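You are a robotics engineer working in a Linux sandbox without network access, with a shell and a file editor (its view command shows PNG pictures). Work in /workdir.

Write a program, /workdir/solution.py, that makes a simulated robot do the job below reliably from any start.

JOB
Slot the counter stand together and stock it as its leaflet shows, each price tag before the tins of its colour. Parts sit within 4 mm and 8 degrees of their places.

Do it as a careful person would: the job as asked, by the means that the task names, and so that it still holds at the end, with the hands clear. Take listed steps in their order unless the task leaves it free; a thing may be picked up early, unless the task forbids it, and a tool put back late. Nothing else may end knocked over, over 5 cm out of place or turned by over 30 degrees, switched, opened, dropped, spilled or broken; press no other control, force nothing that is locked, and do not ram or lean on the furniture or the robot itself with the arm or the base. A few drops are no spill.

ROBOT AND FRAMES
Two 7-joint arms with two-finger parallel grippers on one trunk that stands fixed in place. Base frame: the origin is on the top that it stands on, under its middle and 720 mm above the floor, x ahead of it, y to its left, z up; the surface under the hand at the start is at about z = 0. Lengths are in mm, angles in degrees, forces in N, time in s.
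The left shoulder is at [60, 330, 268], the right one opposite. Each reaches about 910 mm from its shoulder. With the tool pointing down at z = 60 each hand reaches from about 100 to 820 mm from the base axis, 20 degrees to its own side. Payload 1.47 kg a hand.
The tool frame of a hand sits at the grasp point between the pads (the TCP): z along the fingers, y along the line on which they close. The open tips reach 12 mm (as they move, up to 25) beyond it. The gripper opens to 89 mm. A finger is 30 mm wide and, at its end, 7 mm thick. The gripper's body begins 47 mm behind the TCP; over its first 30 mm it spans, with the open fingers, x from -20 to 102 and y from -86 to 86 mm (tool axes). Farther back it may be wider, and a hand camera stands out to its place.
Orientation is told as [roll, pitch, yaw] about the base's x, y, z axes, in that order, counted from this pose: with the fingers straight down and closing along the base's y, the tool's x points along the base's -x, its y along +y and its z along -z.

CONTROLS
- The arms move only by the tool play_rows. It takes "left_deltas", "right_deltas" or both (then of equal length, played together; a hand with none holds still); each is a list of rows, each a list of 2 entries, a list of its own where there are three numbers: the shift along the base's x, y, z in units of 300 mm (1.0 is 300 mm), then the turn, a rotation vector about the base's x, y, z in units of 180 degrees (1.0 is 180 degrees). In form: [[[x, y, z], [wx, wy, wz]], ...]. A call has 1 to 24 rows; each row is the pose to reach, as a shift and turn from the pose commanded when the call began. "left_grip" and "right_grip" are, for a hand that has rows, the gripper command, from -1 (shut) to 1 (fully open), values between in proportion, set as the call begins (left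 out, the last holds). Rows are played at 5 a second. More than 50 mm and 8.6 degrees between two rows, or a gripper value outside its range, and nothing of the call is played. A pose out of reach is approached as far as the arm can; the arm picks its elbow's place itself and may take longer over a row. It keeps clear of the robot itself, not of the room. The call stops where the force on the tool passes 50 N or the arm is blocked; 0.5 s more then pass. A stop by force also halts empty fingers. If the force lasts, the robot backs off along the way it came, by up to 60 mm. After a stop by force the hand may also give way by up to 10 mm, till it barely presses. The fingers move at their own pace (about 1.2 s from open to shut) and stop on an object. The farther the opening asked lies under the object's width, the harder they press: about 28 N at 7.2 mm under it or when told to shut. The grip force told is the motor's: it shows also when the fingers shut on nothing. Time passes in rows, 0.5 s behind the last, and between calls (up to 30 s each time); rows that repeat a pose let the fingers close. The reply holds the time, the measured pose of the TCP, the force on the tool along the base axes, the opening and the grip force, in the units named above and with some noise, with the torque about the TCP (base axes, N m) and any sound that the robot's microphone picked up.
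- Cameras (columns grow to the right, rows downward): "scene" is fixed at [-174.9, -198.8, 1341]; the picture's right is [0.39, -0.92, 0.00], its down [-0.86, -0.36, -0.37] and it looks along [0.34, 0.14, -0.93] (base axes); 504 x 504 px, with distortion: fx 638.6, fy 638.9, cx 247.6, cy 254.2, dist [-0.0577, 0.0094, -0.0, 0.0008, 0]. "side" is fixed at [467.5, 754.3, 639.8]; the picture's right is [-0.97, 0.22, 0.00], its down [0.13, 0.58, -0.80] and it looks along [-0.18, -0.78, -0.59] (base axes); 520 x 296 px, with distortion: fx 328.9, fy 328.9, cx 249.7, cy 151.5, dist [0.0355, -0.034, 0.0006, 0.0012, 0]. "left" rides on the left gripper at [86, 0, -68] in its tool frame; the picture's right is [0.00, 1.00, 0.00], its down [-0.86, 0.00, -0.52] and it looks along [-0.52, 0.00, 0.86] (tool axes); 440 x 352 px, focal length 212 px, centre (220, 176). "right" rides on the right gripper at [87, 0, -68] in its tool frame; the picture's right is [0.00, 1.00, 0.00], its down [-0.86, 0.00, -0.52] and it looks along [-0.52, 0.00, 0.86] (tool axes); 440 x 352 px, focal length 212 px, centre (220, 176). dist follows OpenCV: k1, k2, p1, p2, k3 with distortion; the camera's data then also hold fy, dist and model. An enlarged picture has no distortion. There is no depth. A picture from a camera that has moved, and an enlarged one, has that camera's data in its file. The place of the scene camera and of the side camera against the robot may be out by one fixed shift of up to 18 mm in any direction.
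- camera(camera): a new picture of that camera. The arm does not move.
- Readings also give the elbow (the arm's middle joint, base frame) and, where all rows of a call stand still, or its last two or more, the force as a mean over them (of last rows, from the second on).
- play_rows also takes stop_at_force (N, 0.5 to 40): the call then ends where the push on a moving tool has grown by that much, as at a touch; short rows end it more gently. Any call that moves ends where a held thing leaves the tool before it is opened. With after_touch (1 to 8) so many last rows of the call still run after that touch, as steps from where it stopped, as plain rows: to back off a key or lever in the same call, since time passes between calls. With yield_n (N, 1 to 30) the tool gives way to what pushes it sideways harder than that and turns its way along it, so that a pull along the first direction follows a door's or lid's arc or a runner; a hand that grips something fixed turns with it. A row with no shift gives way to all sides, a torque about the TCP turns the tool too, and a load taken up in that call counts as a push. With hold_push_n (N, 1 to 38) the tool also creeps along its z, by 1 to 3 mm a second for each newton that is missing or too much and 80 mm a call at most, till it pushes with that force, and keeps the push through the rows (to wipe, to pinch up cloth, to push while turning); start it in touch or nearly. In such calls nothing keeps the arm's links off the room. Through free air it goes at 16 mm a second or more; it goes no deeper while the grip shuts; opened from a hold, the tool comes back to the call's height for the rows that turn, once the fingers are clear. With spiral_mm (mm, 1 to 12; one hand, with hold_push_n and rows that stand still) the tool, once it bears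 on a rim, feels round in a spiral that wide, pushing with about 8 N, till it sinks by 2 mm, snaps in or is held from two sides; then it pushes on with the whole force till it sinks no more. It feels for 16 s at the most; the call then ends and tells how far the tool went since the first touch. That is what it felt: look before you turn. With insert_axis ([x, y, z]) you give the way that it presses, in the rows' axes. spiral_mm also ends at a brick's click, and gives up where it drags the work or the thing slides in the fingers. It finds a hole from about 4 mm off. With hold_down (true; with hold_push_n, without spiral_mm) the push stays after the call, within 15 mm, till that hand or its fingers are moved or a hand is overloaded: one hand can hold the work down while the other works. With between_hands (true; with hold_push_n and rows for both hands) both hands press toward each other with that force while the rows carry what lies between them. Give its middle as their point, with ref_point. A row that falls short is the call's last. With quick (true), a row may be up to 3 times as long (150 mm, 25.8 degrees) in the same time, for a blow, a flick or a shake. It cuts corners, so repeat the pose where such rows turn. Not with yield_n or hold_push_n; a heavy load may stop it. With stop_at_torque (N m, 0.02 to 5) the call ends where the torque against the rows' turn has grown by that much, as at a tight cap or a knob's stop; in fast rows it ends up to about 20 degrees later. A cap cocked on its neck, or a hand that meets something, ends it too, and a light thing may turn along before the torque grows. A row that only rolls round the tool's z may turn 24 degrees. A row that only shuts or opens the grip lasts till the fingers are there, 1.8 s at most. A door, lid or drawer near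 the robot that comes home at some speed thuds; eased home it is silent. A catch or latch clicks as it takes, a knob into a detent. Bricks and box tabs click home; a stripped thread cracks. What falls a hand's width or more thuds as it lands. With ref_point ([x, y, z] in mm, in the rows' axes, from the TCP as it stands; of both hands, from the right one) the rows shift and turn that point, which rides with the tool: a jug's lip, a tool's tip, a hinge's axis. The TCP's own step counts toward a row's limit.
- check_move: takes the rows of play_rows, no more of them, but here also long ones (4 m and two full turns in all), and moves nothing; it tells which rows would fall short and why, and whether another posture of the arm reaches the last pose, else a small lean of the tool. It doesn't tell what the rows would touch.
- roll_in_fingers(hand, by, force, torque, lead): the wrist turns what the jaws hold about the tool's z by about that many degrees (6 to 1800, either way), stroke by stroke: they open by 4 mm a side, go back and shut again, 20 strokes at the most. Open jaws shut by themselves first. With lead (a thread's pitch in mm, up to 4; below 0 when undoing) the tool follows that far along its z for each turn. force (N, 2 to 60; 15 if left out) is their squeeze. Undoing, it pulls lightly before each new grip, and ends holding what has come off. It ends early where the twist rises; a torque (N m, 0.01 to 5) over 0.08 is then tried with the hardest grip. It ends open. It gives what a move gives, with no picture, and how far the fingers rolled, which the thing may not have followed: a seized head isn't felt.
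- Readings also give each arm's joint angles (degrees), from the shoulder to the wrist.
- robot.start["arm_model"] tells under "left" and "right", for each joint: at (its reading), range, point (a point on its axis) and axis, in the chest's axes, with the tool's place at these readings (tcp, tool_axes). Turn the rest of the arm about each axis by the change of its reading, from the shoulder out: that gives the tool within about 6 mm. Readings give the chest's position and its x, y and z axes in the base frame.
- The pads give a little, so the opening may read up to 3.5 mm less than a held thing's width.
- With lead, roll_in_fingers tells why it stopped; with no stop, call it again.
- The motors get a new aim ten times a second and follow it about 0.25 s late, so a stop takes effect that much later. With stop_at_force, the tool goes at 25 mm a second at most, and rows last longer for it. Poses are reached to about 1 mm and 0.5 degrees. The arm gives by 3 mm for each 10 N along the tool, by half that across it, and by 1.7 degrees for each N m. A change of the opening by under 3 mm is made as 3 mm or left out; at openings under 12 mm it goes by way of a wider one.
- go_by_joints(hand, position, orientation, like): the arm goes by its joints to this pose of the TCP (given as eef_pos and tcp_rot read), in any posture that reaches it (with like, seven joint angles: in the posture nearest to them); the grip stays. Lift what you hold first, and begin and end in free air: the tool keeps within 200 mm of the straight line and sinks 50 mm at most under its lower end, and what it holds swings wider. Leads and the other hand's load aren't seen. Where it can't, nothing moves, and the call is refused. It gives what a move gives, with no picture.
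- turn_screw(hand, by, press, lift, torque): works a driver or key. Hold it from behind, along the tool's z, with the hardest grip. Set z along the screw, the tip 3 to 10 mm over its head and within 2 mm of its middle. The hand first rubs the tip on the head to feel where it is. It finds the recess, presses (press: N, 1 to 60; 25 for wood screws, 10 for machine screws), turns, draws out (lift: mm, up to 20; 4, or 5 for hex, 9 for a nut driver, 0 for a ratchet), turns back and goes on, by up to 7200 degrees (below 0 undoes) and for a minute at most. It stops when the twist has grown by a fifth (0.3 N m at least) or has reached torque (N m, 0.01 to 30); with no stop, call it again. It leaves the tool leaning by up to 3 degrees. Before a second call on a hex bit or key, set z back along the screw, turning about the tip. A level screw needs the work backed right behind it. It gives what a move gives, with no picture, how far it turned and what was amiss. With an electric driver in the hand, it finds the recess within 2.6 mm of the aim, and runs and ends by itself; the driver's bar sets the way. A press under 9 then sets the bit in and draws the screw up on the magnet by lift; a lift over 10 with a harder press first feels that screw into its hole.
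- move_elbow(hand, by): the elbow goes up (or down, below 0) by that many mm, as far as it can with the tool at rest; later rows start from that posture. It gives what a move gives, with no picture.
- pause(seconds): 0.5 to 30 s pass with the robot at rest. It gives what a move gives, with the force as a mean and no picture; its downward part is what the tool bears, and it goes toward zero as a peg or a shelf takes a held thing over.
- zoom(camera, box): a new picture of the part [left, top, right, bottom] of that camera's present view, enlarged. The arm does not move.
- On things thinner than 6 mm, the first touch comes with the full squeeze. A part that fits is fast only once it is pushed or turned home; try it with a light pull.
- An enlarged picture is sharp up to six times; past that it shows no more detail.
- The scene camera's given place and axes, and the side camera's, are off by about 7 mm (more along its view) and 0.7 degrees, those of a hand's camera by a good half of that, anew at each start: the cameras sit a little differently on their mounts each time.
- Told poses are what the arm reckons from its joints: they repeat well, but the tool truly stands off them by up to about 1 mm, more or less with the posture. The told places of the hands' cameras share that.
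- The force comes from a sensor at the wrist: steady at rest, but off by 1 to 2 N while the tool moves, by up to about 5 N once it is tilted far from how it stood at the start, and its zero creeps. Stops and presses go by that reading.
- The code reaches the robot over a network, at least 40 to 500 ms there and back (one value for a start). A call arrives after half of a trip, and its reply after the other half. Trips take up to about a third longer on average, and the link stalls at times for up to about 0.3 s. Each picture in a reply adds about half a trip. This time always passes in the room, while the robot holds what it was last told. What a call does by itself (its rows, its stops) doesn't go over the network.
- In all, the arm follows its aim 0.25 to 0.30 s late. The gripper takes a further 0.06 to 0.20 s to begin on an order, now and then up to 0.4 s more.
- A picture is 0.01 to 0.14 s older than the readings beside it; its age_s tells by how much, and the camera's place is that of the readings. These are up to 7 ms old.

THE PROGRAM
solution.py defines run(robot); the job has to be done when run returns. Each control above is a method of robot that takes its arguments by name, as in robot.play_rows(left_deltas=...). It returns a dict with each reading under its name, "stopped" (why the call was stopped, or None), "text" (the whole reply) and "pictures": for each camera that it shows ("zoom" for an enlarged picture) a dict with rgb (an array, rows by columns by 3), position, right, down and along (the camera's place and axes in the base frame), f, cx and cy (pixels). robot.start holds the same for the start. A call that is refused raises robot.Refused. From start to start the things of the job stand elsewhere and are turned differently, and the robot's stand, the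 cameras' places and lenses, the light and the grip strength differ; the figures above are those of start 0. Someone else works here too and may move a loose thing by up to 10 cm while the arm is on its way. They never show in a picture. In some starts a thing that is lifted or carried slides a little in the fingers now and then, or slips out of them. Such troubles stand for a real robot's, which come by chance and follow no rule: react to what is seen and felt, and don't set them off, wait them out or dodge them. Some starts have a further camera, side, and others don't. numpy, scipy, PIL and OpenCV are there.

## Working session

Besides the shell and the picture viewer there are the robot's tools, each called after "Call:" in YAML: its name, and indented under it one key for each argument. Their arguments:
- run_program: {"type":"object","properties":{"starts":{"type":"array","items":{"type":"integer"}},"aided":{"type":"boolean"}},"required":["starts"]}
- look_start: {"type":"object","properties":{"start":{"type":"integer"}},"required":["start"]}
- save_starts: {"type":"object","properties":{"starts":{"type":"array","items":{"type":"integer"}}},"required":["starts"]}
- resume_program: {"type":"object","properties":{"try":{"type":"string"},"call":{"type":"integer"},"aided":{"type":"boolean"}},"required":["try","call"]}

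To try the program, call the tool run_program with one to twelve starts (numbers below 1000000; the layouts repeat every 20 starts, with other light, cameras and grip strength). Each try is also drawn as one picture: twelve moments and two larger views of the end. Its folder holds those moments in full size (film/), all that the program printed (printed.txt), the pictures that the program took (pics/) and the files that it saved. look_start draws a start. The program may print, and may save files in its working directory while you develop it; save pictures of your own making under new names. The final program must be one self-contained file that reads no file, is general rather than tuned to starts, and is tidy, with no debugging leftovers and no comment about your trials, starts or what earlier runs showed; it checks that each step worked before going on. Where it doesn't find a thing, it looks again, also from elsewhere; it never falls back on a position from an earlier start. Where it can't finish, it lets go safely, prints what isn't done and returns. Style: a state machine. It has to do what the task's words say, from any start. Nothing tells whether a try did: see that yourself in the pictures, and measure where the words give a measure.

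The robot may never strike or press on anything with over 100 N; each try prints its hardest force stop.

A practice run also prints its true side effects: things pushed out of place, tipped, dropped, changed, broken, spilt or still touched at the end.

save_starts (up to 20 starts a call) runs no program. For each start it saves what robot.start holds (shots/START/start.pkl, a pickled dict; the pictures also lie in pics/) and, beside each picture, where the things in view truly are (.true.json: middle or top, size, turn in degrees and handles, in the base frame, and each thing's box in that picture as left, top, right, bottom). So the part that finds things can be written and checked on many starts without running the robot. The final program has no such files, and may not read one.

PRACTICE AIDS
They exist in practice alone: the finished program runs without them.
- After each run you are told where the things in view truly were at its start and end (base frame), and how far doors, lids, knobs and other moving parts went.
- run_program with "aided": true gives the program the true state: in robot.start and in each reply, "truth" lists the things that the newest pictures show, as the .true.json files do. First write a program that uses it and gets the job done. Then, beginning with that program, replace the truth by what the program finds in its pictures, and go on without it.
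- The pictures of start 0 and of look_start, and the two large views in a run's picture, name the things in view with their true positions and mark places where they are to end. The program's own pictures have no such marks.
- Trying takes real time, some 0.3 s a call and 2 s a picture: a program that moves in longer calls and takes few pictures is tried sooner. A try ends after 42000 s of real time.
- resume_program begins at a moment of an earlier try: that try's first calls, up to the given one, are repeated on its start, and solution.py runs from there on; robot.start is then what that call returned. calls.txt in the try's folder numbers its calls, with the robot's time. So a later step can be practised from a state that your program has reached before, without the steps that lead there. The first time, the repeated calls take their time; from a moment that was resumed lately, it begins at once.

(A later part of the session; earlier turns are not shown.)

```bash
cd /workdir && cat src/70_grips.py src/80_layout.py
```

```text
# ------------------------------------------------------------------- grips

MOST_LEAN = 66


@dataclass
class Grips:
    """Ways to hold a shape: tool poses in its frame, its width between the pads, and costs."""
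    poses: np.ndarray
    width: float
    play: float  # by how much the fingers stand wider before and after
    costs: np.ndarray


def grips_on(shape, turns, play, anchor, leans, offsets, depths, least_area):
    """Grips with the pads across the shape's y axis, turned about its z axis by each of `turns`."""
    start = pose_of(turn=turns[0] * Z)
    corners = apply(inv(start), shape.corners)
    width, outline = np.ptp(corners[:, 1]), ConvexHull(corners[:, ::2]).equations
    face = grid(*(np.arange(low + 0.5, high) for low, high in zip(corners.min(0)[::2], corners.max(0)[::2])))
    face = np.insert(face[(face @ outline[:, :2].T + outline[:, 2] < 0).all(-1)], 1, 0, axis=1)
    poses, costs = [], []
    for lean, offset in itertools.product(leans, offsets):
        tool = pose_of(anchor, lean * Y) @ pose_of(offset * X) @ DOWN
        local = apply(inv(tool), face)
        under_pad = np.abs(local[:, 0]) < 14
        for depth in depths if under_pad.any() else ():
            tip = local[under_pad, 2].min() + depth
            touched = face[under_pad & (local[:, 2] < tip - 1)]
            if len(touched) >= least_area:
                lever = abs(touched[:, 0].mean() - face[:, 0].mean())
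                poses.append(tool @ pose_of((tip - tip_reach(width)) * Z))
                costs.append(0.5 * lever + 0.25 * abs(lean) + 40 * least_area / len(touched))
    poses = pose_of(turn=np.outer(turns, Z))[:, None] @ np.array(poses)
    return Grips(poses.reshape(-1, 4, 4), width, play, np.tile(costs, len(turns)))


@lru_cache(maxsize=None)
def grips_for(shape):
    if shape is TIN:
        return [grips_on(TIN, np.arange(0, 360, 18), 4, 38 * Z, span(54, 9), [0], (18, 24, 31, 38), 330)]
    if shape is TAG:
        leans = np.r_[span(60, 7.5), 112.5 + span(37.5, 12.5), span(37.5, 12.5) - 112.5]
        return [grips_on(TAG, (0, 180), 6, 8 * Z, span(50, 10), span(30, 6), (8, 12, 16, 21, 27), 110),
                grips_on(TAG, (90, 270), 6, 0 * Z, leans, span(20, 4), np.arange(7, 23, 1.5), 45)]
    anchor = (11, 0, side_rim(11) - 10) if shape is SIDE else (shape.high[2] - 10) * Z
    return [grips_on(shape, (0, 180), 8, anchor, span(50, 10), span(60, 15), (16, 22, 30, 37), 380)]


@dataclass
class Move:
    """How a part gets to a goal: by which arm and in which grip."""
    cost: float
    part: Body
    goal: np.ndarray
    arm: Arm
    grip: np.ndarray
    width: float
    play: float
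    seat: Seat = None  # none where the part is only put aside
    slides: bool = False  # whether it stays in its row of the rack


def way_up(tools):
    """The steepest direction along the pads."""
    across = tools[..., :3, 1]
    return unit(Z - across * across[..., 2:])


def clear_height(shape, pose, bodies):
    """How far the shape has to be lifted from the pose to have room all round."""
    heights = np.arange(55, 240, 15)
    rooms = room_for(apply(moved(pose, np.outer(heights, Z)), shape.feelers), 0, bodies)
    return heights[rooms < 20].max(initial=heights[0] - 15) + 15


def handicaps(arm, tools, gap, height, bodies):
    """What it costs to come down by `height` to each tool pose with that opening; inf if it can't be done."""
    _, firsts, repeats = np.unique(tools.reshape(-1, 16).round(1) + 0.0, axis=0,
                                   return_index=True, return_inverse=True)
    tools = tools[firsts]
    leans = angle(tools[:, :3, 2], -Z)
    lowest = apply(tools, fingers(round(gap)).corners)[..., 2].min(-1)
    costs = np.where((leans < MOST_LEAN) & (lowest > 1.5), 0.2 * leans, np.inf)
    for lift in (0, height, height / 2):
        left = np.flatnonzero(costs < np.inf)
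        if len(left):
            joints = posture(arm.hand, moved(tools[left], lift * way_up(tools[left])))
            costs[left[np.isnan(joints[:, 0])]] = np.inf
            left, joints = left[costs[left] < np.inf], joints[costs[left] < np.inf]
        for first in range(0, len(left), 200):
            some, postures = left[first:first + 200], joints[first:first + 200]
            others = np.max([arm.elbow_room(postures, rest) for rest in arm.other.rests()[2:]], 0)
            links = np.minimum(arm.link_room(postures, bodies), others) - 4
            hand = hand_room(link_poses(arm.hand, postures)[-1], gap, bodies, 8) - 1
            costs[some] += np.where((links > 0) & (hand > 0), 20 * np.clip(1 - links / 30, 0, 1) ** 2
                                    + 35 * np.clip(1 - hand / 5, 0, 1) ** 2, np.inf)
    return costs[repeats.ravel()]


def best_move(arms, part, goals, bodies, by_ends=False):
    """The cheapest Move of the part to one of the goals (pose, cost) among the other bodies, or None."""
    best = Move(np.inf, *[None] * 6)
    for arm, grips in itertools.product(arms if goals else (), grips_for(part.shape)[:2 if by_ends else 1]):
        poses, extras = (np.array(column) for column in zip(*goals))
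        gap, lifts = grips.width + grips.play, [clear_height(part.shape, pose, bodies) for pose in (part.pose, poses[0])]
        picks = np.full(len(grips.costs), np.inf)
        apt = np.flatnonzero(angle(poses[:, None, 2, :3], -grips.poses[:, :3, 2]).min(0) < MOST_LEAN)
        picks[apt] = grips.costs[apt] + handicaps(arm, part.pose @ grips.poses[apt], gap, lifts[0], [*bodies, part])
        bounds = (extras[:, None] + picks).ravel()
        for pairs in np.array_split(np.argsort(bounds), len(bounds) // 400 + 1):
            pairs = pairs[bounds[pairs] < best.cost]
            if not len(pairs):
                break
            ends, holds = poses[pairs // len(picks)], grips.poses[pairs % len(picks)]
            costs = bounds[pairs] + handicaps(arm, ends @ holds, gap, lifts[1], bodies)
            if costs.min() < best.cost:
                best = Move(costs.min(), part, ends[costs.argmin()], arm, holds[costs.argmin()], grips.width, grips.play)
    return best if best.arm else None


# ------------------------------------------------------------------ layout

def yaws(*values):
    return pose_of(turn=np.outer(np.concatenate(values), Z))


def around(place, reach, height):
    """Points that fill a box on the table round a place."""
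    return grid(span(reach, reach), span(reach, reach), (2, height)) + place * [1, 1, 0]


def edge_points(body, most=60):
    return apply(body.pose, body.shape.dots[thinned(len(body.shape.dots), most)])


def resting_play(part):
    """How far a part at rest may well be off from where it was seen, in its own six directions."""
    level = np.sqrt(1 - np.minimum(part.pose[2, :3] ** 2, 1))
    turns = {TIN: (0.5, 0.5, 0), TAG: (3, 1, 3)}.get(part.shape, (1.5, 0.4, 0.6))
    return np.r_[0.8 + 2.2 * level, turns]


def held_play(hold):
    """The same for a part in the fingers, which can slide and turn between the pads."""
    across = np.minimum(np.abs(hold[1, :3]), 1)
    return np.r_[2 + 3 * np.sqrt(1 - across**2), 0.5 + 2.5 * across]


class Layout:
    """The things of the job, and the ways to find them."""

    AREA = np.array([[110, -560], [560, 560]])
    SURE = 0.42  # the merit from which a thing counts as found
    STATION_PLAY = np.array([0.6, 0.6, 0.6, 0.08, 0.08, 0.08])

    def __init__(self, cell):
        self.cell = cell
        self.foot, self.leaflet = Body("stand foot", FOOT, "grey"), Body("leaflet", LEAFLET, "paper")
        self.rack, self.tray = Body("board rack", RACK, "wood"), Body("tray", TRAY, "grey")
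        self.crates, self.carton = Body("crates", CRATES, "blue"), Body("carton", CARTON)
        self.boards = [Body("header board", CROSS["header"], "brown"),
                       Body("side board", SIDE, "red"), Body("side board", SIDE, "red"),
                       Body("middle board", CROSS["middle"], "orange"), Body("front board", CROSS["front"], "cream")]
        self.tins = [Body(f"{flavour} tin", TIN, flavour) for flavour in FLAVOURS * 2]
        self.tags = [Body(f"{flavour} tag", TAG, flavour) for flavour in FLAVOURS]
        self.parts = self.boards + self.tins + self.tags
        cell.bodies += [self.foot, self.leaflet, self.rack, self.tray, self.crates, self.carton, *self.parts]
        self.overview, self.flavours, self.last_seen = [], None, {}

    def places(self, step, heights=(0,), near=None, reach=0):
        """Places all over the work area, or round one place."""
        low, high = self.AREA if near is None else near[:2] + [[-reach], [reach]]
        return grid(np.arange(low[0], high[0], step), np.arange(low[1], high[1], step), heights)

    def find(self, views, body, places, turns, play, tries=4, sure=SURE):
        """Search for a body; it is left out of the model if it isn't found."""
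        body.base = None
        found = search(views, body, self.cell.known(), places, turns, play, tries) > sure
        if not found:
            body.pose = None
        return found

    def wider_looks(self):
        """The wide views of the work area, again and again, each time with one more from elsewhere."""
        yield self.overview
        for y, side in ((0, 0.5), (-280, 0.3), (280, -0.3), (0, -0.5), (-280, -0.2), (280, 0.2)):
            station = self.cell.look(around(np.array([330, y, 0]), 170, 60), [(-0.3, side, 1)])
            self.overview += self.cell.shoot(station)
            yield self.overview

    def from_two_sides(self, points, towards, grain=0.5):
        """Views of the points from about one of the directions, and from the far side of that."""
        first = self.cell.look(points, towards)
        views = self.cell.shoot(first, points, grain)
        back = 0.6 * unit((points.mean(0) - first.pose[:3, 3]) * [1, 1, 0]) + Z
        return views + self.cell.shoot(self.cell.look(points, apply(yaws([-60, 0, 60]), [back])[:, 0]), points, grain)

    # the foot and the cameras

    def find_anywhere(self, body, headings):
        if not any(self.find(views, body, self.places(10), yaws(headings), np.array([9, 9, 0, 0, 0, 5]), 6, 0.33)
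                   for views in self.wider_looks()):
            raise Unseen(f"the {body.name} is not to be seen")

    def take_overview(self):
        for arm in self.cell.arms.values():
            arm.park()
        self.overview = self.cell.shoot(self.cell.station("scene"), grid(*self.AREA.T, [0]))

    def sight_foot(self, station):
        """Close views of the foot, and where its corners show in the first of them."""
        foot, wide = self.foot, self.cell.shoot(station, around(self.foot.place, 260, 40), 3)
        station.camera.balance(wide[0])
        if not self.find(wide, foot, self.places(7, near=foot.place, reach=100),
                         yaws(heading(foot.pose) + span(6, 6), heading(foot.pose) + 180 + span(6, 6)),
                         np.array([6, 6, 6, 0.6, 0.6, 3]), 6, 0.45):
            raise Unseen("the stand's foot is lost from sight")
        views = self.cell.shoot(station, foot.corners)
        fit(views, [foot], [foot], {foot: np.array([9, 9, 9, 1, 1, 2])}, (4, 2.5, 1.5, 1))
        corners = views[0].pixels(foot.corners)
        foot.pose = pose_of(foot.place * [1, 1, 0], heading(foot.pose) * Z)
        return views, corners

    def calibrate(self):
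        """Look at the foot from several sides, to learn where it is and how each camera sits."""
        cell, foot, sightings = self.cell, self.foot, []
        for arm in cell.arms.values():
            for towards in ((0, 0.7, 1), (-0.55, 0, 1), (0, -0.7, 1))[::SENSE[arm.hand]]:
                station = cell.look(edge_points(foot), [towards], [arm])
                sightings.append(self.sight_foot(station))
                self.overview += cell.shoot(station)
            arm.park()
        placed = foot.pose
        try:
            sightings.append(self.sight_foot(cell.station("scene")))
        except Unseen:
            self.overview = [view for view in self.overview if view.camera.name in HANDS]
        foot.pose = placed
        views = [view for some, _ in sightings for view in some]
        play = {foot: np.array([20, 20, 0.2, 0.02, 0.02, 5]),
                **{view.camera: np.array([9, 9, 9, 0.8, 0.8, 0.8]) for view in views}}
        starts = [thing.pose for thing in play]

        def misses(state):
            for (thing, scale), start, step in zip(play.items(), starts, state.reshape(-1, 6)):
                thing.pose = start @ pose_of(*(scale * step).reshape(2, 3))
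            return np.concatenate([state, *((some[0].pixels(foot.corners) - corners).ravel() / 20
                                            for some, corners in sightings)])

        misses(least_squares(misses, np.zeros(6 * len(play))).x)
        fit(views, [foot], [foot], {**play, **{view.station: self.STATION_PLAY for view in views}})

    # the surroundings

    def read_leaflet(self):
        """Find the leaflet and read from it the flavours' order, left to right."""
        cell, leaflet = self.cell, self.leaflet
        places = grid(np.arange(380, 620, 7), np.arange(-200, 460, 7), [0])
        poses = (pose_of(places)[:, None] @ yaws(span(16, 8) - 90)).reshape(-1, 4, 4)
        for views in self.wider_looks():
            if read_plan_view(views, leaflet, cell.known(), poses)[1] > 0.3:
                points = apply(leaflet.pose @ SHEET, grid((-100, 210), (0, 200), [1]))
                close = cell.shoot(cell.look(points, [(leaflet.pose @ SHEET)[:3, 2] + Z]), points, 1.2)
                steps = grid(span(24, 3), span(24, 3), [0], [0], [0], span(12, 4))
                near = leaflet.pose @ pose_of(steps[:, :3], steps[:, 3:])
                self.flavours, score = read_plan_view(close, leaflet, cell.known(), near)
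                if score > 0.5:
                    climb(close + views, leaflet, cell.known(), np.array([8, 14, 0, 0, 0, 7]))
                    return
            leaflet.pose = None
        raise Unseen("the leaflet is not to be read")

    def find_crates(self):
        """Place the crates where the views turn blue across their edges."""
        poses = pose_of(grid(np.arange(320, 560, 5), np.arange(-520, -40, 5), [0]), -90 * Z)
        inward, scores = 10 * CRATES.ways[:, [1, 0, 2]], 0
        for view in self.overview:
            blue = cv2.morphologyEx(np.float32(view.likeness("blue") > 0.3), cv2.MORPH_CLOSE, np.ones((15, 15)))
            clear = (1 - blue) * open_pixels(view, self.crates, self.cell.known(), 0)
            scores += (view.read(blue, apply(poses, CRATES.dots + inward))
                       * view.read(clear, apply(poses, CRATES.dots - inward))).mean(-1)
        if scores.max() > 0.3:
            self.crates.pose = self.carton.pose = poses[scores > 0.9 * scores.max()].mean(0)

    def find_surroundings(self):
        self.read_leaflet()
        self.find_crates()
        self.find_anywhere(self.rack, np.arange(-180, 0, 7.5))
        self.cell.keep_out = [HEAD, LOW_ZONE]

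    # loose parts

    def find_in_rack(self, views, board):
        places = apply(self.rack.pose, grid(span(120, 6), span(100, 3), [RACK_TOP + board.shape.high[2]]))
        turns = yaws(*(heading(self.rack.pose) + span(4, 2) + way for way in (0, 180)[:1 + (board.shape is SIDE)]))
        return self.find(views, board, places, turns, np.array([5, 2.5, 0.5, 2, 0.3, 1.5]))

    def find_part(self, views, part, near=None, reach=0):
        """Search for a part round a place, or all over the work area."""
        if part in self.boards:
            return self.find_in_rack(views, part)
        if part in self.tins:
            return self.find(views, part, self.places(6, [TIN_HEIGHT / 2 + 2], near, reach), yaws([-90]),
                             np.array([5, 5, 2, 0.5, 0.5, 0]))
        turns = (yaws(np.arange(0, 180, 15))[:, None] @ pose_of(turn=np.outer((0, 45, 90, -45), X))).reshape(-1, 4, 4)
        return self.find(views, part, self.places(5, (6, 15, 25), near, reach), turns, np.array([4, 4, 4, 20, 8, 10]), 8)

    def find_boards(self):
        views = self.from_two_sides(apply(self.rack.pose, grid((-130, 130), (-100, 100), (8, 130))),
                                    [(-0.15, 0.45, 1), (-0.15, -0.45, 1)])
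        for board in self.boards:
            self.find_part(views, board)
        climb(views, self.rack, self.cell.known(), np.array([6, 6, 0, 0, 0, 2]))

    def find_goods(self):
        for views in self.wider_looks():
            found = [tin.place for tin in self.tins if self.find_part(views, tin)]
            if len(found) > 2:
                break
        else:
            raise Unseen("the tins are not to be seen")
        middle = np.mean(found, 0) * [1, 1, 0] - 30 * X
        views = self.from_two_sides(middle + grid((-130, 110), (-140, 170), (12, 60)), [(0, 0.4, 1), (0, -0.4, 1)])
        views += [view for view in self.overview if view.camera.name == "scene"]
        for tin in self.tins:
            if tin.pose is None or not self.confirm(views, tin, np.array([3, 3, 2, 0.3, 0.3, 0])):
                self.find_part(views, tin, middle, 230)
        if not self.find(views, self.tray, self.places(8, near=middle, reach=80), yaws(np.arange(0, 360, 6)),
                         np.array([8, 8, 0, 0, 0, 4]), 6, 0.3):
            raise Unseen("the tray is not to be seen")
        for tag in self.tags:
            self.find_part(views, tag, self.tray.place, 230)

    def lose(self, part):
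        """Take a part out of the model, and remember where to look for it."""
        self.last_seen[part] = part.place
        part.base = None
        part.pose = None

    def confirm(self, views, part, play):
        """Fit a part to the views; it counts as lost if they don't show it about where it should be."""
        start = part.pose
        if climb(views, part, self.cell.known(), play) > self.SURE:
            return True
        part.pose = start
        self.lose(part)
        return False

    def seek(self, part):
        """Look for a lost part where it was last seen, and then all over the work area."""
        near = self.last_seen.get(part, (self.rack if part in self.boards else self.tray).place)
        views = self.from_two_sides(around(near, 120, 70), [(-0.3, 0.4, 1), (-0.3, -0.4, 1)])
        if self.find_part(views, part, near, 160):
            return
        self.take_overview()
        if not any(self.find_part(views, part) for views in self.wider_looks()):
            raise Unseen(f"the {part.name} is not to be seen")

    def study_tag(self, tag):
        """Look closely at a tag's ends, to learn just how it lies and which of its edges is the open one."""
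        cell, views = self.cell, []
        points = apply(tag.pose, 1.3 * TAG.corners)
        for end in (-1, 1):
            face = apply(tag.pose, grid([end * (TAG_HALF[0] + 1)], (-4, 4), span(12, 6)))
            views += cell.shoot(cell.look(face, [0.7 * end * tag.pose[:3, 0] + Z]), points)
        start, results = tag.pose, []
        for turn in (0, 180):
            tag.pose = start @ pose_of(turn=turn * X)
            climb(views, tag, cell.known(), np.array([4, 4, 5, 8, 4, 4]))
            fit(views, [tag], cell.known(), {tag: 3 * ANY_WAY, **{view.station: self.STATION_PLAY for view in views}})
            results.append((merits(views, tag, cell.known(), tag.pose[None], 0.3)[0] + 0.03 * tag.pose[2, 2], tag.pose))
        tag.pose = max(results, key=lambda result: result[0])[1]
        return self.confirm(views, tag, 0.3 * ANY_WAY)

    def on_rail(self, tag):
        pose = inv(self.tray.pose) @ tag.pose
        return abs(pose[1, 3] - RAIL_Y) < 4 and pose[2, 3] > 21 and pose[2, 2] > 0.97

    def update(self, name):
        """Find what is lost, and make sure of the next part if it is a tag that lies about."""
        for part in self.parts:
            if part.own_pose is None:
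                self.seek(part)
            if part.name == name and part in self.tags and not self.on_rail(part) and not self.study_tag(part):
                raise Unseen(f"the {name} is not where it was")

    # the stand

    def built(self):
        return [self.foot] + [part for part in self.parts if part.base is self.foot]

    def follow_foot(self, views):
        """Make sure where the stand is; it may have been moved."""
        foot, bodies = self.foot, self.cell.known()
        foot.pose = start = pose_of(foot.place * [1, 1, 0], heading(foot.pose) * Z)
        if climb(views, foot, bodies, np.array([2, 2, 0.5, 0, 0, 0.5])) < self.SURE:
            places = self.places(6, near=start[:3, 3], reach=110)
            if search(views, foot, bodies, places, yaws(heading(start) + span(40, 5)),
                      np.array([5, 5, 0, 0, 0, 3])) < self.SURE:
                foot.pose = start
                raise Unseen("the stand is not where it was")

    def gauge(self, views, part, play):
        """Measure a part against the stand, in the frame of the first view; returns the part's merit."""
        foot, bodies = self.foot, self.cell.known()
        frames = {foot: np.array([3, 3, 1, 0.1, 0.1, 0.6]),
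                  **{view.station: 3 * self.STATION_PLAY for view in views if view.station is not views[0].station}}
        fit(views, self.built(), bodies, frames, (4, 2.5, 1.5))
        climb(views, part, bodies, play)
        fit(views, [*self.built(), part], bodies, {**frames, part: play / 2}, (1.5, 1, 0.7))
        return merits(views, part, bodies, part.pose[None], 0.6)[0]
```

```bash
cd /workdir && cat src/85_planner.py src/90_job.py
```

```text
# ----------------------------------------------------------------- planner

class Planner:
    """Chooses the next move: a part into its seat, or else whatever makes that possible."""

    SLIDE = 108  # how far a board can be slid along its row of the rack and still stand

    def __init__(self, cell, layout):
        self.cell, self.layout = cell, layout

    def move_to(self, part, goals, without=(), by_ends=False):
        bodies = [body for body in self.cell.obstacles() if body is not part and body not in without]
        return best_move(self.cell.arms.values(), part, goals, bodies, by_ends)

    def spare_goals(self, part, tilts=(0,)):
        """Poses on the bare table with room all round, each with a cost."""
        places = grid(np.arange(130, 500, 15), np.arange(-540, 200, 15), [30])
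        others = [body for body in self.cell.known() if body is not part]
        room = np.min([room_for(places[:, None] + np.outer((-25, 10, 60), Z), 0, others, 100)]
                      + [norm((places - shoulder(hand))[:, :2]) - 140 for hand in HANDS], 0)
        costs = np.where(room > 45, 0.05 * norm(places - part.place) + 0.5 * (100 - room)
                         + 0.3 * np.maximum(250 - norm(places - self.layout.foot.place), 0), np.inf)
        goals = []
        while len(goals) < 70 * len(tilts) and costs.min() < np.inf:
            place = places[costs.argmin()]
            for tilt, turn in itertools.product(tilts, span(180, 18)[1:]):
                pose = pose_of(place, (heading(part.pose) + turn) * Z) @ pose_of(turn=tilt * X)
                goals.append((moved(pose, -apply(pose, part.shape.corners)[:, 2].min() * Z),
                              costs.min() + 0.05 * abs(turn)))
            costs[norm(places - place) < 90] = np.inf
        return goals

    def lying_goals(self, tag):
        """Spare poses, flat on the table, from which a leaning gripper can stand the tag up."""
        goals = [goal for goal in self.spare_goals(tag, (90, -90)) if sum(apart(goal[0], tag.pose)) > 45]
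        bodies = [body for body in self.cell.obstacles() if body is not tag]
        tools = np.reshape([frame(pose[:3, 3] + 8 * Z, end * pose[:3, 0], -Z - pose[:3, 2]) @ pose_of(-28 * Z)
                            for end in (-1, 1) for pose, _ in goals], (-1, 4, 4))
        later = np.reshape([handicaps(arm, tools, 50, 55, bodies) for arm in self.cell.arms.values()], (4, -1))
        return [(pose, cost + 3 * more) for (pose, cost), more in zip(goals, later.min(0)) if more < np.inf]

    def advance(self, part, seat, without=()):
        """A move into the seat, or one that sets an ill-placed tag down where it can be taken better."""
        goals = [(self.layout.foot.pose @ pose, cost) for pose, cost in seat.poses(part.shape)]
        move = self.move_to(part, goals, without)
        if move:
            move.seat = seat
        elif part.shape is TAG:
            move = (self.move_to(part, self.spare_goals(part), without, by_ends=True)
                    or self.move_to(part, self.lying_goals(part), without, by_ends=True))
        return move

    def clear_way(self, part, seat):
        """A move that takes away a neighbour which leaves the gripper no room at the part."""
        loose = [other for other in self.layout.parts
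                 if other is not part and other.base is None and other.pose is not None]
        near = sorted((other.distance(part.corners, 90).min(), index) for index, other in enumerate(loose))
        blockers = [loose[index] for distance, index in near if distance < 90]
        if not self.advance(part, seat, blockers):
            return None
        for other in blockers[::-1]:
            fewer = [blocker for blocker in blockers if blocker is not other]
            if fewer and self.advance(part, seat, fewer):
                blockers = fewer
        moves = (self.slide(blocker, part, seat) if blocker in self.layout.boards
                 else self.move_to(blocker, self.spare_goals(blocker), by_ends=True) for blocker in blockers)
        return next(filter(None, moves), None)

    def slide(self, board, part, seat):
        """The move along its row of the rack by which a board best makes room for a part."""
        start, rack, options = board.pose, self.layout.rack.pose, []
        for end in (-self.SLIDE, self.SLIDE):
            goal = moved(start, (end - apply(inv(rack), board.place)[0]) * rack[:3, 0])
            others = [body for body in self.cell.known() if body not in (board, self.layout.rack)]
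            if room_for(apply(goal, board.shape.feelers)[None], 0, others)[0] > 20:
                move = self.move_to(board, [(goal, 0)])
                board.pose = goal
                after = self.advance(part, seat)
                board.pose = start
                if move and after:
                    move.cost, move.slides = move.cost + after.cost, True
                    options.append(move)
        return min(options, key=lambda move: move.cost, default=None)

    def next_move(self, seat):
        parts = [part for part in self.layout.parts if part.name == seat.name and part.base is None]
        moves = list(filter(None, (self.advance(part, seat) for part in parts)))
        move = (min(moves, key=lambda move: move.cost, default=None)
                or next(filter(None, (self.clear_way(part, seat) for part in parts)), None))
        if move is None:
            raise Setback(f"there is no way to take the {seat.name}")
        return move


# ----------------------------------------------------------- state machine

class State(Enum):
    """Each state is the name of its method in Job."""
    DRAW_IN = "draw_in"
    CALIBRATE = "calibrate"
    CHART = "chart"
    CHOOSE = "choose"
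    REACH = "reach"
    GRASP = "grasp"
    SLIDE = "slide"
    CARRY = "carry"
    AIM = "aim"
    LOWER = "lower"
    RELEASE = "release"
    CHECK = "check"
    INSPECT = "inspect"
    RECOVER = "recover"
    GIVE_UP = "give_up"
    DONE = None


class Job:
    """The state machine. Each state does one step, checks it, and returns the next state."""

    SEAT_SHIFT, SEAT_TURN, SIDE_LEAN = 3.2, 6.5, 1.5  # how well a part has to sit
    MOST_TRIES, MOST_SETBACKS = 12, 40

    def __init__(self, robot):
        self.cell = Cell(robot)
        self.layout = Layout(self.cell)
        self.planner = Planner(self.cell, self.layout)
        self.seats, self.move, self.source = [], None, None
        self.resume, self.setbacks, self.misses = State.DRAW_IN, 0, 0

    def run(self):
        state = State.DRAW_IN
        while state is not State.DONE:
            try:
                state = getattr(self, state.value)()
            except Setback as setback:
                print(f"Setback: {setback}.")
                self.setbacks += 1
                state = State.RECOVER if self.setbacks < self.MOST_SETBACKS else State.GIVE_UP

    # getting to know the place

    def draw_in(self):
        for arm in self.cell.arms.values():
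            arm.draw_in()
        self.resume = State.CALIBRATE
        return self.resume

    def calibrate(self):
        self.layout.take_overview()
        self.layout.find_anywhere(self.layout.foot, np.arange(0, 360, 7.5))
        self.layout.calibrate()
        self.resume = State.CHART
        return self.resume

    def chart(self):
        self.layout.find_surroundings()
        self.layout.find_boards()
        self.layout.find_goods()
        self.cell.keep_out = [HEAD]
        self.seats = seats_for(self.layout.flavours)
        self.resume = State.CHOOSE
        return self.resume

    # one part

    def choose(self):
        seat = next((seat for seat in self.seats if seat.part is None), None)
        if seat is None:
            return State.INSPECT
        seat.tries += 1
        if seat.tries > self.MOST_TRIES:
            return State.GIVE_UP
        self.layout.update(seat.name)
        self.move, self.misses = self.planner.next_move(seat), 0
        return State.REACH

    def hover(self, pose, grip):
        """Bring the hand over the place where it holds the part in that pose."""
        arm, part, tool = self.move.arm, self.move.part, pose @ grip
        height = clear_height(part.shape, pose, [body for body in self.cell.obstacles() if body is not part])
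        arm.travel(*posture(arm.hand, moved(tool, np.outer((height, height / 2, 0), way_up(tool)))))

    def reach(self):
        move, arm, part = self.move, self.move.arm, self.move.part
        arm.set_gap(move.width + move.play)
        planned = part.pose
        self.hover(planned, move.grip)
        views = self.cell.shoot(self.cell.station(arm.hand), part.corners, 1)
        if not self.layout.confirm(views, part, resting_play(part)) or apart(planned, part.pose)[0] > 6:
            return State.CHOOSE
        return State.GRASP

    def grasp(self):
        move, arm, part = self.move, self.move.arm, self.move.part
        self.source, tool = part.pose, part.pose @ move.grip
        arm.glide(moved(tool, 45 * way_up(tool)), 15)
        arm.feel_to(tool, 4)
        arm.set_gap(0)
        if not -3.5 < arm.gap - move.width < 2.5:
            self.layout.lose(part)
            raise Setback(f"the fingers missed the {part.name}")
        arm.load, arm.hold = part, inv(move.grip)
        if move.slides:
            return State.SLIDE
        arm.feel_to(moved(arm.tool, 30 * Z), force=15)
        arm.glide(moved(tool, clear_height(part.shape, self.source, self.cell.obstacles()) * Z), 15)
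        return State.CARRY

    def check_hold(self):
        arm = self.move.arm
        if arm.gap < self.move.width - 4:
            self.layout.lose(arm.load)
            arm.load = None
            raise Setback(f"the {self.move.part.name} slipped out of the fingers")

    def slide(self):
        self.move.arm.feel_to(moved(self.move.arm.tool, 2 * Z), force=15)
        self.move.arm.feel_to(moved(self.move.arm.tool, self.move.goal[:3, 3] - self.source[:3, 3]), force=10)
        return State.LOWER

    def carry(self):
        self.check_hold()
        self.hover(self.move.goal, inv(self.move.arm.hold))
        self.check_hold()
        return State.AIM if self.move.seat else State.LOWER

    def watch(self):
        """Views of the seat and the part, from the working hand and from the other one."""
        move, arm, cell = self.move, self.move.arm, self.cell
        corners = apply(move.goal, move.part.shape.corners)
        points = np.vstack([corners, corners + (move.seat.lead + 10) * Z, move.goal[:3, 3] + grid(*[(-40, 40)] * 3)])
        views = cell.shoot(cell.station(arm.hand), points, 1)
        busy = posture(arm.hand, moved(move.goal @ move.grip, np.outer((0, 70, 140), Z)))
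        try:
            station = cell.look(edge_points(move.part), move.seat.watched_from(self.layout.foot), [arm.other],
                                np.vstack([arm.joints, busy[~np.isnan(busy[:, 0])]]))
        except Unseen:
            station = cell.station("scene")
        return views + cell.shoot(station, points, 1)

    def aim(self):
        """Come down to just over the seat, and measure how the part hangs against it."""
        move, arm, part, foot = self.move, self.move.arm, self.move.part, self.layout.foot
        in_foot, before = inv(foot.pose) @ move.goal, foot.pose
        self.layout.follow_foot(self.cell.shoot(self.cell.station(arm.hand), around(foot.place, 160, 40), 3))
        move.goal = foot.pose @ in_foot
        if apart(before, foot.pose)[0] > 8:
            return State.CARRY
        arm.feel_to(moved(move.goal @ inv(arm.hold), (move.seat.lead + 10) * Z))
        merit = self.layout.gauge(self.watch(), part, held_play(arm.hold))
        move.goal = foot.pose @ in_foot
        self.check_hold()
        if merit < self.layout.SURE:
            raise Setback(f"the {part.name} is not seen in the fingers")
        arm.hold = inv(arm.tool) @ part.pose
        return State.LOWER

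    def lower(self):
        """Let the part down until it bears, and tell by the depth whether it is home."""
        move, arm = self.move, self.move.arm
        tool = move.goal @ inv(arm.hold)
        if move.slides:
            tool = moved(arm.tool, -2 * Z)
        else:
            over = moved(tool, (move.seat.lead + 4 if move.seat else 8) * Z)
            arm.feel_to(over)
            arm.settle(over)
        weight = arm.force[2]
        touched = arm.glide(moved(tool, -4 * Z), 2, stop_at_force=4 + 3 * self.misses)
        self.check_hold()
        if not touched or arm.tool[2, 3] - tool[2, 3] > (2.5 if move.seat else 8):
            self.misses += 1
            raise Setback(f"the {move.part.name} did not go home")
        arm.glide(moved(arm.tool, 0.3 * max(arm.force[2] - weight - 1.5, 0) * Z))
        return State.RELEASE

    def release(self):
        move, arm = self.move, self.move.arm
        arm.load = None
        arm.set_gap(move.width + move.play)
        arm.glide(moved(arm.tool, 45 * way_up(arm.tool)), 8)
        return State.CHECK

    def check(self):
        move, arm, part = self.move, self.move.arm, self.move.part
        if move.seat is None:
            self.layout.confirm(self.cell.shoot(self.cell.station(arm.hand), part.corners, 1), part, resting_play(part))
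        elif self.layout.gauge(self.watch(), part, resting_play(part)) < self.layout.SURE:
            self.layout.lose(part)
        elif self.sits(part, move.seat):
            move.seat.part = part
            part.rest_on(self.layout.foot)
        arm.rise()
        return State.CHOOSE

    def sits(self, part, seat):
        pose = inv(self.layout.foot.pose @ seat.pose) @ part.pose
        turn = max(angle(pose[:3, 2], Z), 0 if part.shape is TIN else angle(np.abs(pose[:3, 0]), X))
        return norm(pose[:3, 3]) < self.SEAT_SHIFT and turn < (
            self.SIDE_LEAN if part.shape is SIDE and part.base is None else self.SEAT_TURN)

    # the end, and trouble

    def inspect(self):
        """Look the whole stand over once more; what is out of its seat is done again."""
        layout = self.layout
        front = -layout.foot.pose[:3, 1]
        views = layout.from_two_sides(np.vstack([edge_points(part, 10) for part in layout.parts]), [0.7 * front + Z])
        for seat in self.seats:
            if layout.gauge(views, seat.part, resting_play(seat.part)) < layout.SURE or not self.sits(seat.part, seat):
                layout.lose(seat.part)
                seat.part = None
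        if not all(seat.part for seat in self.seats):
            return State.CHOOSE
        for arm in self.cell.arms.values():
            arm.park()
        print("The stand is built and stocked.")
        return State.DONE

    def recover(self):
        """Get the hands clear, then go on with the part in hand or from the last sure state."""
        arm = self.move.arm if self.move else None
        if arm and arm.load:
            self.check_hold()
        elif arm:
            arm.set_gap(max(self.move.width, arm.gap) + self.move.play)
        for each in self.cell.arms.values():
            each.rise()
        if arm and arm.load:
            return State.CARRY if self.misses < 5 else State.GIVE_UP
        return self.resume

    def give_up(self):
        """Put back what is held, clear the hands and tell what is left to do."""
        arm = self.move.arm if self.move else None
        if arm and arm.load:
            with suppress(Setback):
                self.hover(self.source, inv(arm.hold))
            with suppress(Setback):
                arm.glide(moved(arm.tool, -arm.load.corners[:, 2].min() * Z), 3, stop_at_force=4)
            with suppress(Setback):
                self.release()
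        for each in self.cell.arms.values():
            with suppress(Setback):
                each.rise()
                each.park()
        left = [seat.name for seat in self.seats if seat.part is None] if self.seats else ["the whole stand"]
        print("Not done:", ", ".join(left) or "the last look over the stand")
        return State.DONE


def run(robot):
    Job(robot).run()
```

```bash
cd /workdir && cat dev/hook.py dev/build.sh dev/lg.sh dev/lib.py dev/replay.py dev/plan.py; ls runs runs/012_start0
```

```text
# ---- development hook
import pickle as _pk, time as _tm, traceback as _tb
_LOG=[]
def note(*a):
    _LOG.append(' '.join(np.array2string(np.asarray(x),precision=1,suppress_small=True,max_line_width=300) if isinstance(x,np.ndarray) else (f'{x:.2f}' if isinstance(x,float) else str(x)) for x in a))
    if _ECHO: print(_LOG[-1])
_ECHO=False
def _six(p): return np.r_[p[:3,3],Rotation.from_matrix(p[:3,:3]).as_euler('xyz',degrees=True)]
def _pack(r):
    r=dict(r); r['pictures']={k:{**p,'rgb':cv2.imencode('.png',np.asarray(p['rgb']))[1]} for k,p in (r.get('pictures') or {}).items()}; return r
class _Rec:
    def __init__(s,robot): s._r=robot; s.start=robot.start; s.Refused=robot.Refused; s.calls=[('start',{},_pack(robot.start))]
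    def __getattr__(s,name):
        def f(**kw):
            try: r=getattr(s._r,name)(**kw)
            except s.Refused as e: s.calls.append((name,kw,str(e))); note('#',len(s.calls)-1,name,'REFUSED',e); raise
            s.calls.append((name,kw,_pack(r)))
            h=kw.get('hand') or ('left' if 'left_deltas' in kw else 'right' if 'right_deltas' in kw else None)
            if h and name!='check_move':
                j=np.array(r[h+'_joint angles'])
                note('#',len(s.calls)-1,name[:4],h[0],'t',r['time_s'],np.array(r[h+'_eef_pos']),np.array(r[h+'_tcp_rot']),'F',np.array(r[h+'_ft_force']),'gap',r[h+'_finger_gap'],j.round().astype(int),('OFF %d'%np.abs(j-kw['like']).max() if 'like' in kw and np.abs(j-kw['like']).max()>4 else ''),r['stopped'] or '',*[l for l in r['text'].split('\n') if 'sound' in l or 'heard' in l])
            return r
        return f
_search=search
def search(views,body,*a,**k):
    t=_tm.process_time(); m=_search(views,body,*a,**k); note('search',body.name,len(views),'merit',float(m),_six(body.pose),np.array(support(views,body,[*{*a[0],body}]))*100,'cpu',_tm.process_time()-t); return m
_rpv=read_plan_view
def read_plan_view(v,l,*a):
    r=_rpv(v,l,*a); note('plan view',r[0],float(r[1]),_six(l.pose)); return r
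_CELL=[]; _STATES=[]
_ci=Cell.__init__
def _init(s,robot): _ci(s,robot); _CELL.append(s)
Cell.__init__=_init
def snap(label):
    c=_CELL[-1]; _STATES.append((label,len(getattr(c.robot,'calls',[])),{n:(k.pose,k.cast) for n,k in c.cameras.items()},[(b.name,None if b.own_pose is None else b.pose,b.base is not None) for b in c.bodies]))
def _wrap_state(name):
    f=getattr(Job,name)
    def g(s):
        snap(name); m=s.move; note('==',len(_STATES)-1,name,'t',s.cell.readings['time_s'],m.part.name if m and name not in('choose','inspect') else '')
        try: r=f(s)
        except Setback as e: note('!! SETBACK',e); raise
        m=s.move
        if name=='choose' and r is State.REACH: note('MOVE',m.part.name,m.arm.hand,'cost',int(m.cost),_six(m.part.pose),'->',m.seat.name if m.seat else _six(m.goal),'grip',_six(m.grip@DOWN))
        if name=='aim': note('hold err',_six(m.grip@m.arm.hold))
        if name=='lower': note('depth',float((m.part.pose-m.goal)[2,3]))
        return r
    setattr(Job,name,g)
for _s in State:
    if _s.value: _wrap_state(_s.value)
_sits=Job.sits
def _sits2(s,part,seat): r=_sits(s,part,seat); note('sits',part.name,r,_six(inv(s.layout.foot.pose@seat.pose)@part.pose)); return r
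Job.sits=_sits2
_climb=climb
def climb(views,body,bodies,*a):
    import sys
    p=body.pose; m=_climb(views,body,bodies,*a); who=sys._getframe(1).f_code.co_name
    if who!='search': note(' ',who,body.name,float(m),_six(inv(p)@body.pose),(np.array(support(views,body,bodies))*100).astype(int))
    return m
_run=run
def run(robot):
    rec=_Rec(robot)
    try: _run(rec)
    except Exception: note(_tb.format_exc()); print(_tb.format_exc()[-700:])
    finally:
        snap('end'); _pk.dump(_STATES,open('states.pkl','wb'))
        open('log.txt','w').write('\n'.join(_LOG)+'\n'); _pk.dump(rec.calls,open('calls.pkl','wb'))
#!/bin/bash
cd /workdir; cat src/*.py "$@" > solution.py; python3 -c "import ast;ast.parse(open('solution.py').read())"; wc -l solution.py
#!/bin/bash
# lg.sh dir : notes without the moves
grep -v '^# [0-9]* \(go_b\|play\).*\] *$' $1/log.txt | sed 's/array//g' | sed 's/stopped in row.*changed by.*/STOP/' | tr -s ' ' | cut -c1-${2:-170}
import glob,pickle,sys,time,os
sys.path.insert(0,'/workdir/dev')
from rect import stack
for f in sorted(glob.glob('/workdir/src/*.py')): exec(compile(open(f).read(),f,'exec'))
np.set_printoptions(suppress=True,precision=2,linewidth=170)
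def six(p): return np.r_[p[:3,3],turn_of(p)]
def overlay(view,shown,bodies,w=800,gamma=.7,crop=None):
    im=(255*(np.clip(view.rgb,0,255)/255)**gamma).astype(np.uint8); o=np.zeros(2)
    if crop is not None:
        px=view.pixels(crop); lo=np.clip(px.min(0)-10,0,view.size-20).astype(int); hi=np.clip(px.max(0)+10,lo+20,view.size).astype(int); im=im[lo[1]:hi[1],lo[0]:hi[0]]; o=lo
    s=w/max(im.shape[:2]); im=cv2.resize(im,None,fx=s,fy=s,interpolation=cv2.INTER_CUBIC if s>1 else cv2.INTER_AREA)
    for b in shown:
        d,_,ok=view.match(b,bodies,0.8)
        for p,k in zip((view.pixels(apply(b.pose,d))-o+.5)*s-.5,ok): cv2.circle(im,tuple(int(v) for v in np.rint(p*8)),6,(0,255,0) if k else (255,0,255),-1,cv2.LINE_AA,3)
    return im
def tpose(t,z=None): return pose_of([*t['centre'][:2],t['centre'][2] if z is None else z],[0,0,t['yaw']])
import json
def truth(k):
    T={}
    for f in sorted(glob.glob(f'/workdir/shots/{k%20}/pics/*.true.json')):
        j=json.load(open(f)); j=j if isinstance(j,list) else j.get('things',j)
        for t in j: T[(t['name'],tuple(t['centre']))]=t
    return list(T.values())
# usage: replay.py runs/dir [extra.py ...]; replays the recorded replies through the current source
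exec(open('/workdir/dev/lib.py').read())
def unpack(r):
    r=dict(r); r['pictures']={k:{**p,'rgb':cv2.imdecode(p['rgb'],-1)} for k,p in r['pictures'].items()}; return r
class End(BaseException): pass
class Fake:
    class Refused(Exception): pass
    def __init__(s,d,stop=None): s.calls=pickle.load(open(d+'/calls.pkl','rb'))[:stop]; s.start=unpack(s.calls[0][2]); s.i=0
    def __getattr__(s,name):
        def f(**kw):
            s.i+=1
            if s.i>=len(s.calls): raise End('end of record')
            n,k,r=s.calls[s.i]
            if n!=name: raise End(f'call {s.i}: {name} but recorded {n}')
            if isinstance(r,str): raise s.Refused(r)
            return unpack(r)
        return f
def note(*a): pass
def _six(p): return np.r_[p[:3,3],Rotation.from_matrix(p[:3,:3]).as_euler('xyz',degrees=True)]
six=_six
def restore(d,state=-1):
    """cell and layout as at a saved state, and all views of the run by call number"""
    f=Fake(d); cell=Cell(f); lay=Layout(cell); label,n,cams,bodies=pickle.load(open(d+'/states.pkl','rb'))[state]; V={}; st=None
    for k,(p,c) in cams.items(): cell.cameras[k].pose,cell.cameras[k].cast=p,c
    at=dict(cell.readings)
    for i,(name,kw,r) in enumerate(f.calls):
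        if isinstance(r,str): continue
        cell.readings.update(r)
        if i<n: at=dict(cell.readings)
        if name!='zoom': st=None; continue
        if st is None or st.camera.name!=kw['camera']: st=cell.station(kw['camera'])
        V[i]=View(st,unpack(r)['pictures']['zoom'])
    cell.readings=at; cell.keep_out=[HEAD]
    for b,(name,p,based) in zip(cell.bodies,bodies):
        b.pose=p
        if based: b.rest_on(lay.foot)
    return cell,lay,V
_search=search
def search(views,body,*a,**k):
    t=time.process_time(); m=_search(views,body,*a,**k); print('search',body.name,len(views),'merit %.2f'%m,six(body.pose).round(1),(np.array(support(views,body,[*{*a[0],body}]))*100).round(),'cpu %.1f'%(time.process_time()-t)); return m
def overview(V): return [V[k] for k in sorted(V)[:4]]+[v for v in V.values() if v.camera.name!='scene' and abs(v.focal-v.camera.whole.focal)<2]
def set_truth(lay,k):
    T=truth(k); used=set()
    for b in lay.parts:
        w=b.name.split()
        t=[t for t in T if w[0] in t['name'] and t['name'].endswith(w[1]) and id(t) not in used][0]; used.add(id(t))
        b.pose=tpose(t,np.mean(t['foot_top_z'])); b.t=t
exec(open('/workdir/dev/replay.py').read())
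FLIP={(14,'strawberry'),(8,'strawberry')}
class R:
    def __init__(s,k): s.start=pickle.load(open(f'/workdir/shots/{k}/start.pkl','rb'))
def world(k):
    cell=Cell(R(k)); lay=Layout(cell); T=truth(k); cell.keep_out=[HEAD]; used=set()
    for b in lay.parts:
        w=b.name.split(); ts=[t for t in T if w[0] in t['name'] and t['name'].endswith(w[1]) and id(t) not in used]
        if ts: t=ts[0]; used.add(id(t)); b.pose=tpose(t,np.mean(t['foot_top_z']))@pose_of(turn=t['tilt']*X*(-1 if (k,b.colour) in FLIP else 1)); b.t=t
    lay.foot.pose=tpose([t for t in T if t['name']=='stand foot'][0],0)
    h=lay.boards[0]; lay.rack.pose=tpose(h.t,0)@pose_of((0,-88,0))
    back=[t for t in lay.tins if t.pose is not None]; back=[max([t for t in back if t.colour==c],key=lambda t:t.place[0]) for c in ('pandan','vanilla')]
    d=back[1].place-back[0].place; lay.tray.pose=pose_of(back[1].place*[1,1,0],np.degrees(np.arctan2(d[1],d[0]))*Z)@pose_of((0,-67,0))
    m=[t for t in T if 'multipack' in t['name']]; c=np.array(m[0]['centre'])+(-79,160,-257) if m else np.array([lay.tray.place[0]+130,-246,0])
    lay.crates.pose=lay.carton.pose=pose_of(c,-90*Z); lay.leaflet.pose=pose_of((max(lay.foot.place[0]+160,470),150,0),-90*Z)
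    return cell,lay
if __name__=='__main__':
  for k in map(int,sys.argv[1:]):
    try: cell,lay=world(k)
    except Exception as e: print(k,'ERR',e); continue
    out=[]; t0=time.process_time(); pl=Planner(cell,lay)
    for seat in seats_for(FLAVOURS):
        for p in lay.parts:
            if p.own_pose is None: p.pose=pose_of((2000,0,0))
        for n in range(6):
            try: m=pl.next_move(seat)
            except Setback: m=None; break
            l=angle((m.part.pose@m.grip)[:3,2],-Z); l2=angle((m.goal@m.grip)[:3,2],-Z); m.part.pose=m.goal; t='%s%d/%d'%(m.arm.hand[0],m.cost,l)
            if m.seat: out.append(t if "tag" in seat.name else ""); m.part.rest_on(lay.foot); break
            out.append('[%s %s/%d>%d,%d,%d]'%(m.part.name[:3]+m.part.name[-4:],t,l2,*m.goal[:3,3]))
        if not (m and m.seat): out.append('NONE:'+seat.name); p=[p for p in lay.parts if p.name==seat.name and p.base is None][0]; p.pose=lay.foot.pose@seat.pose; p.rest_on(lay.foot)
    print(k,'yaw %d'%heading(lay.foot.pose),' '.join(out),'cpu %d'%(time.process_time()-t0),flush=True)
runs:
002_start0
003_start0
004_start0
005_start0
006_start0
007_start8
008_start11
008_start28
009_start31
010_start31
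010_start34
011_start30
011_start31
011_start34
012_start0

runs/012_start0:
calls.pkl
calls.txt
film
film.png
log.txt
pics
printed.txt
solution.py
states.pkl
```

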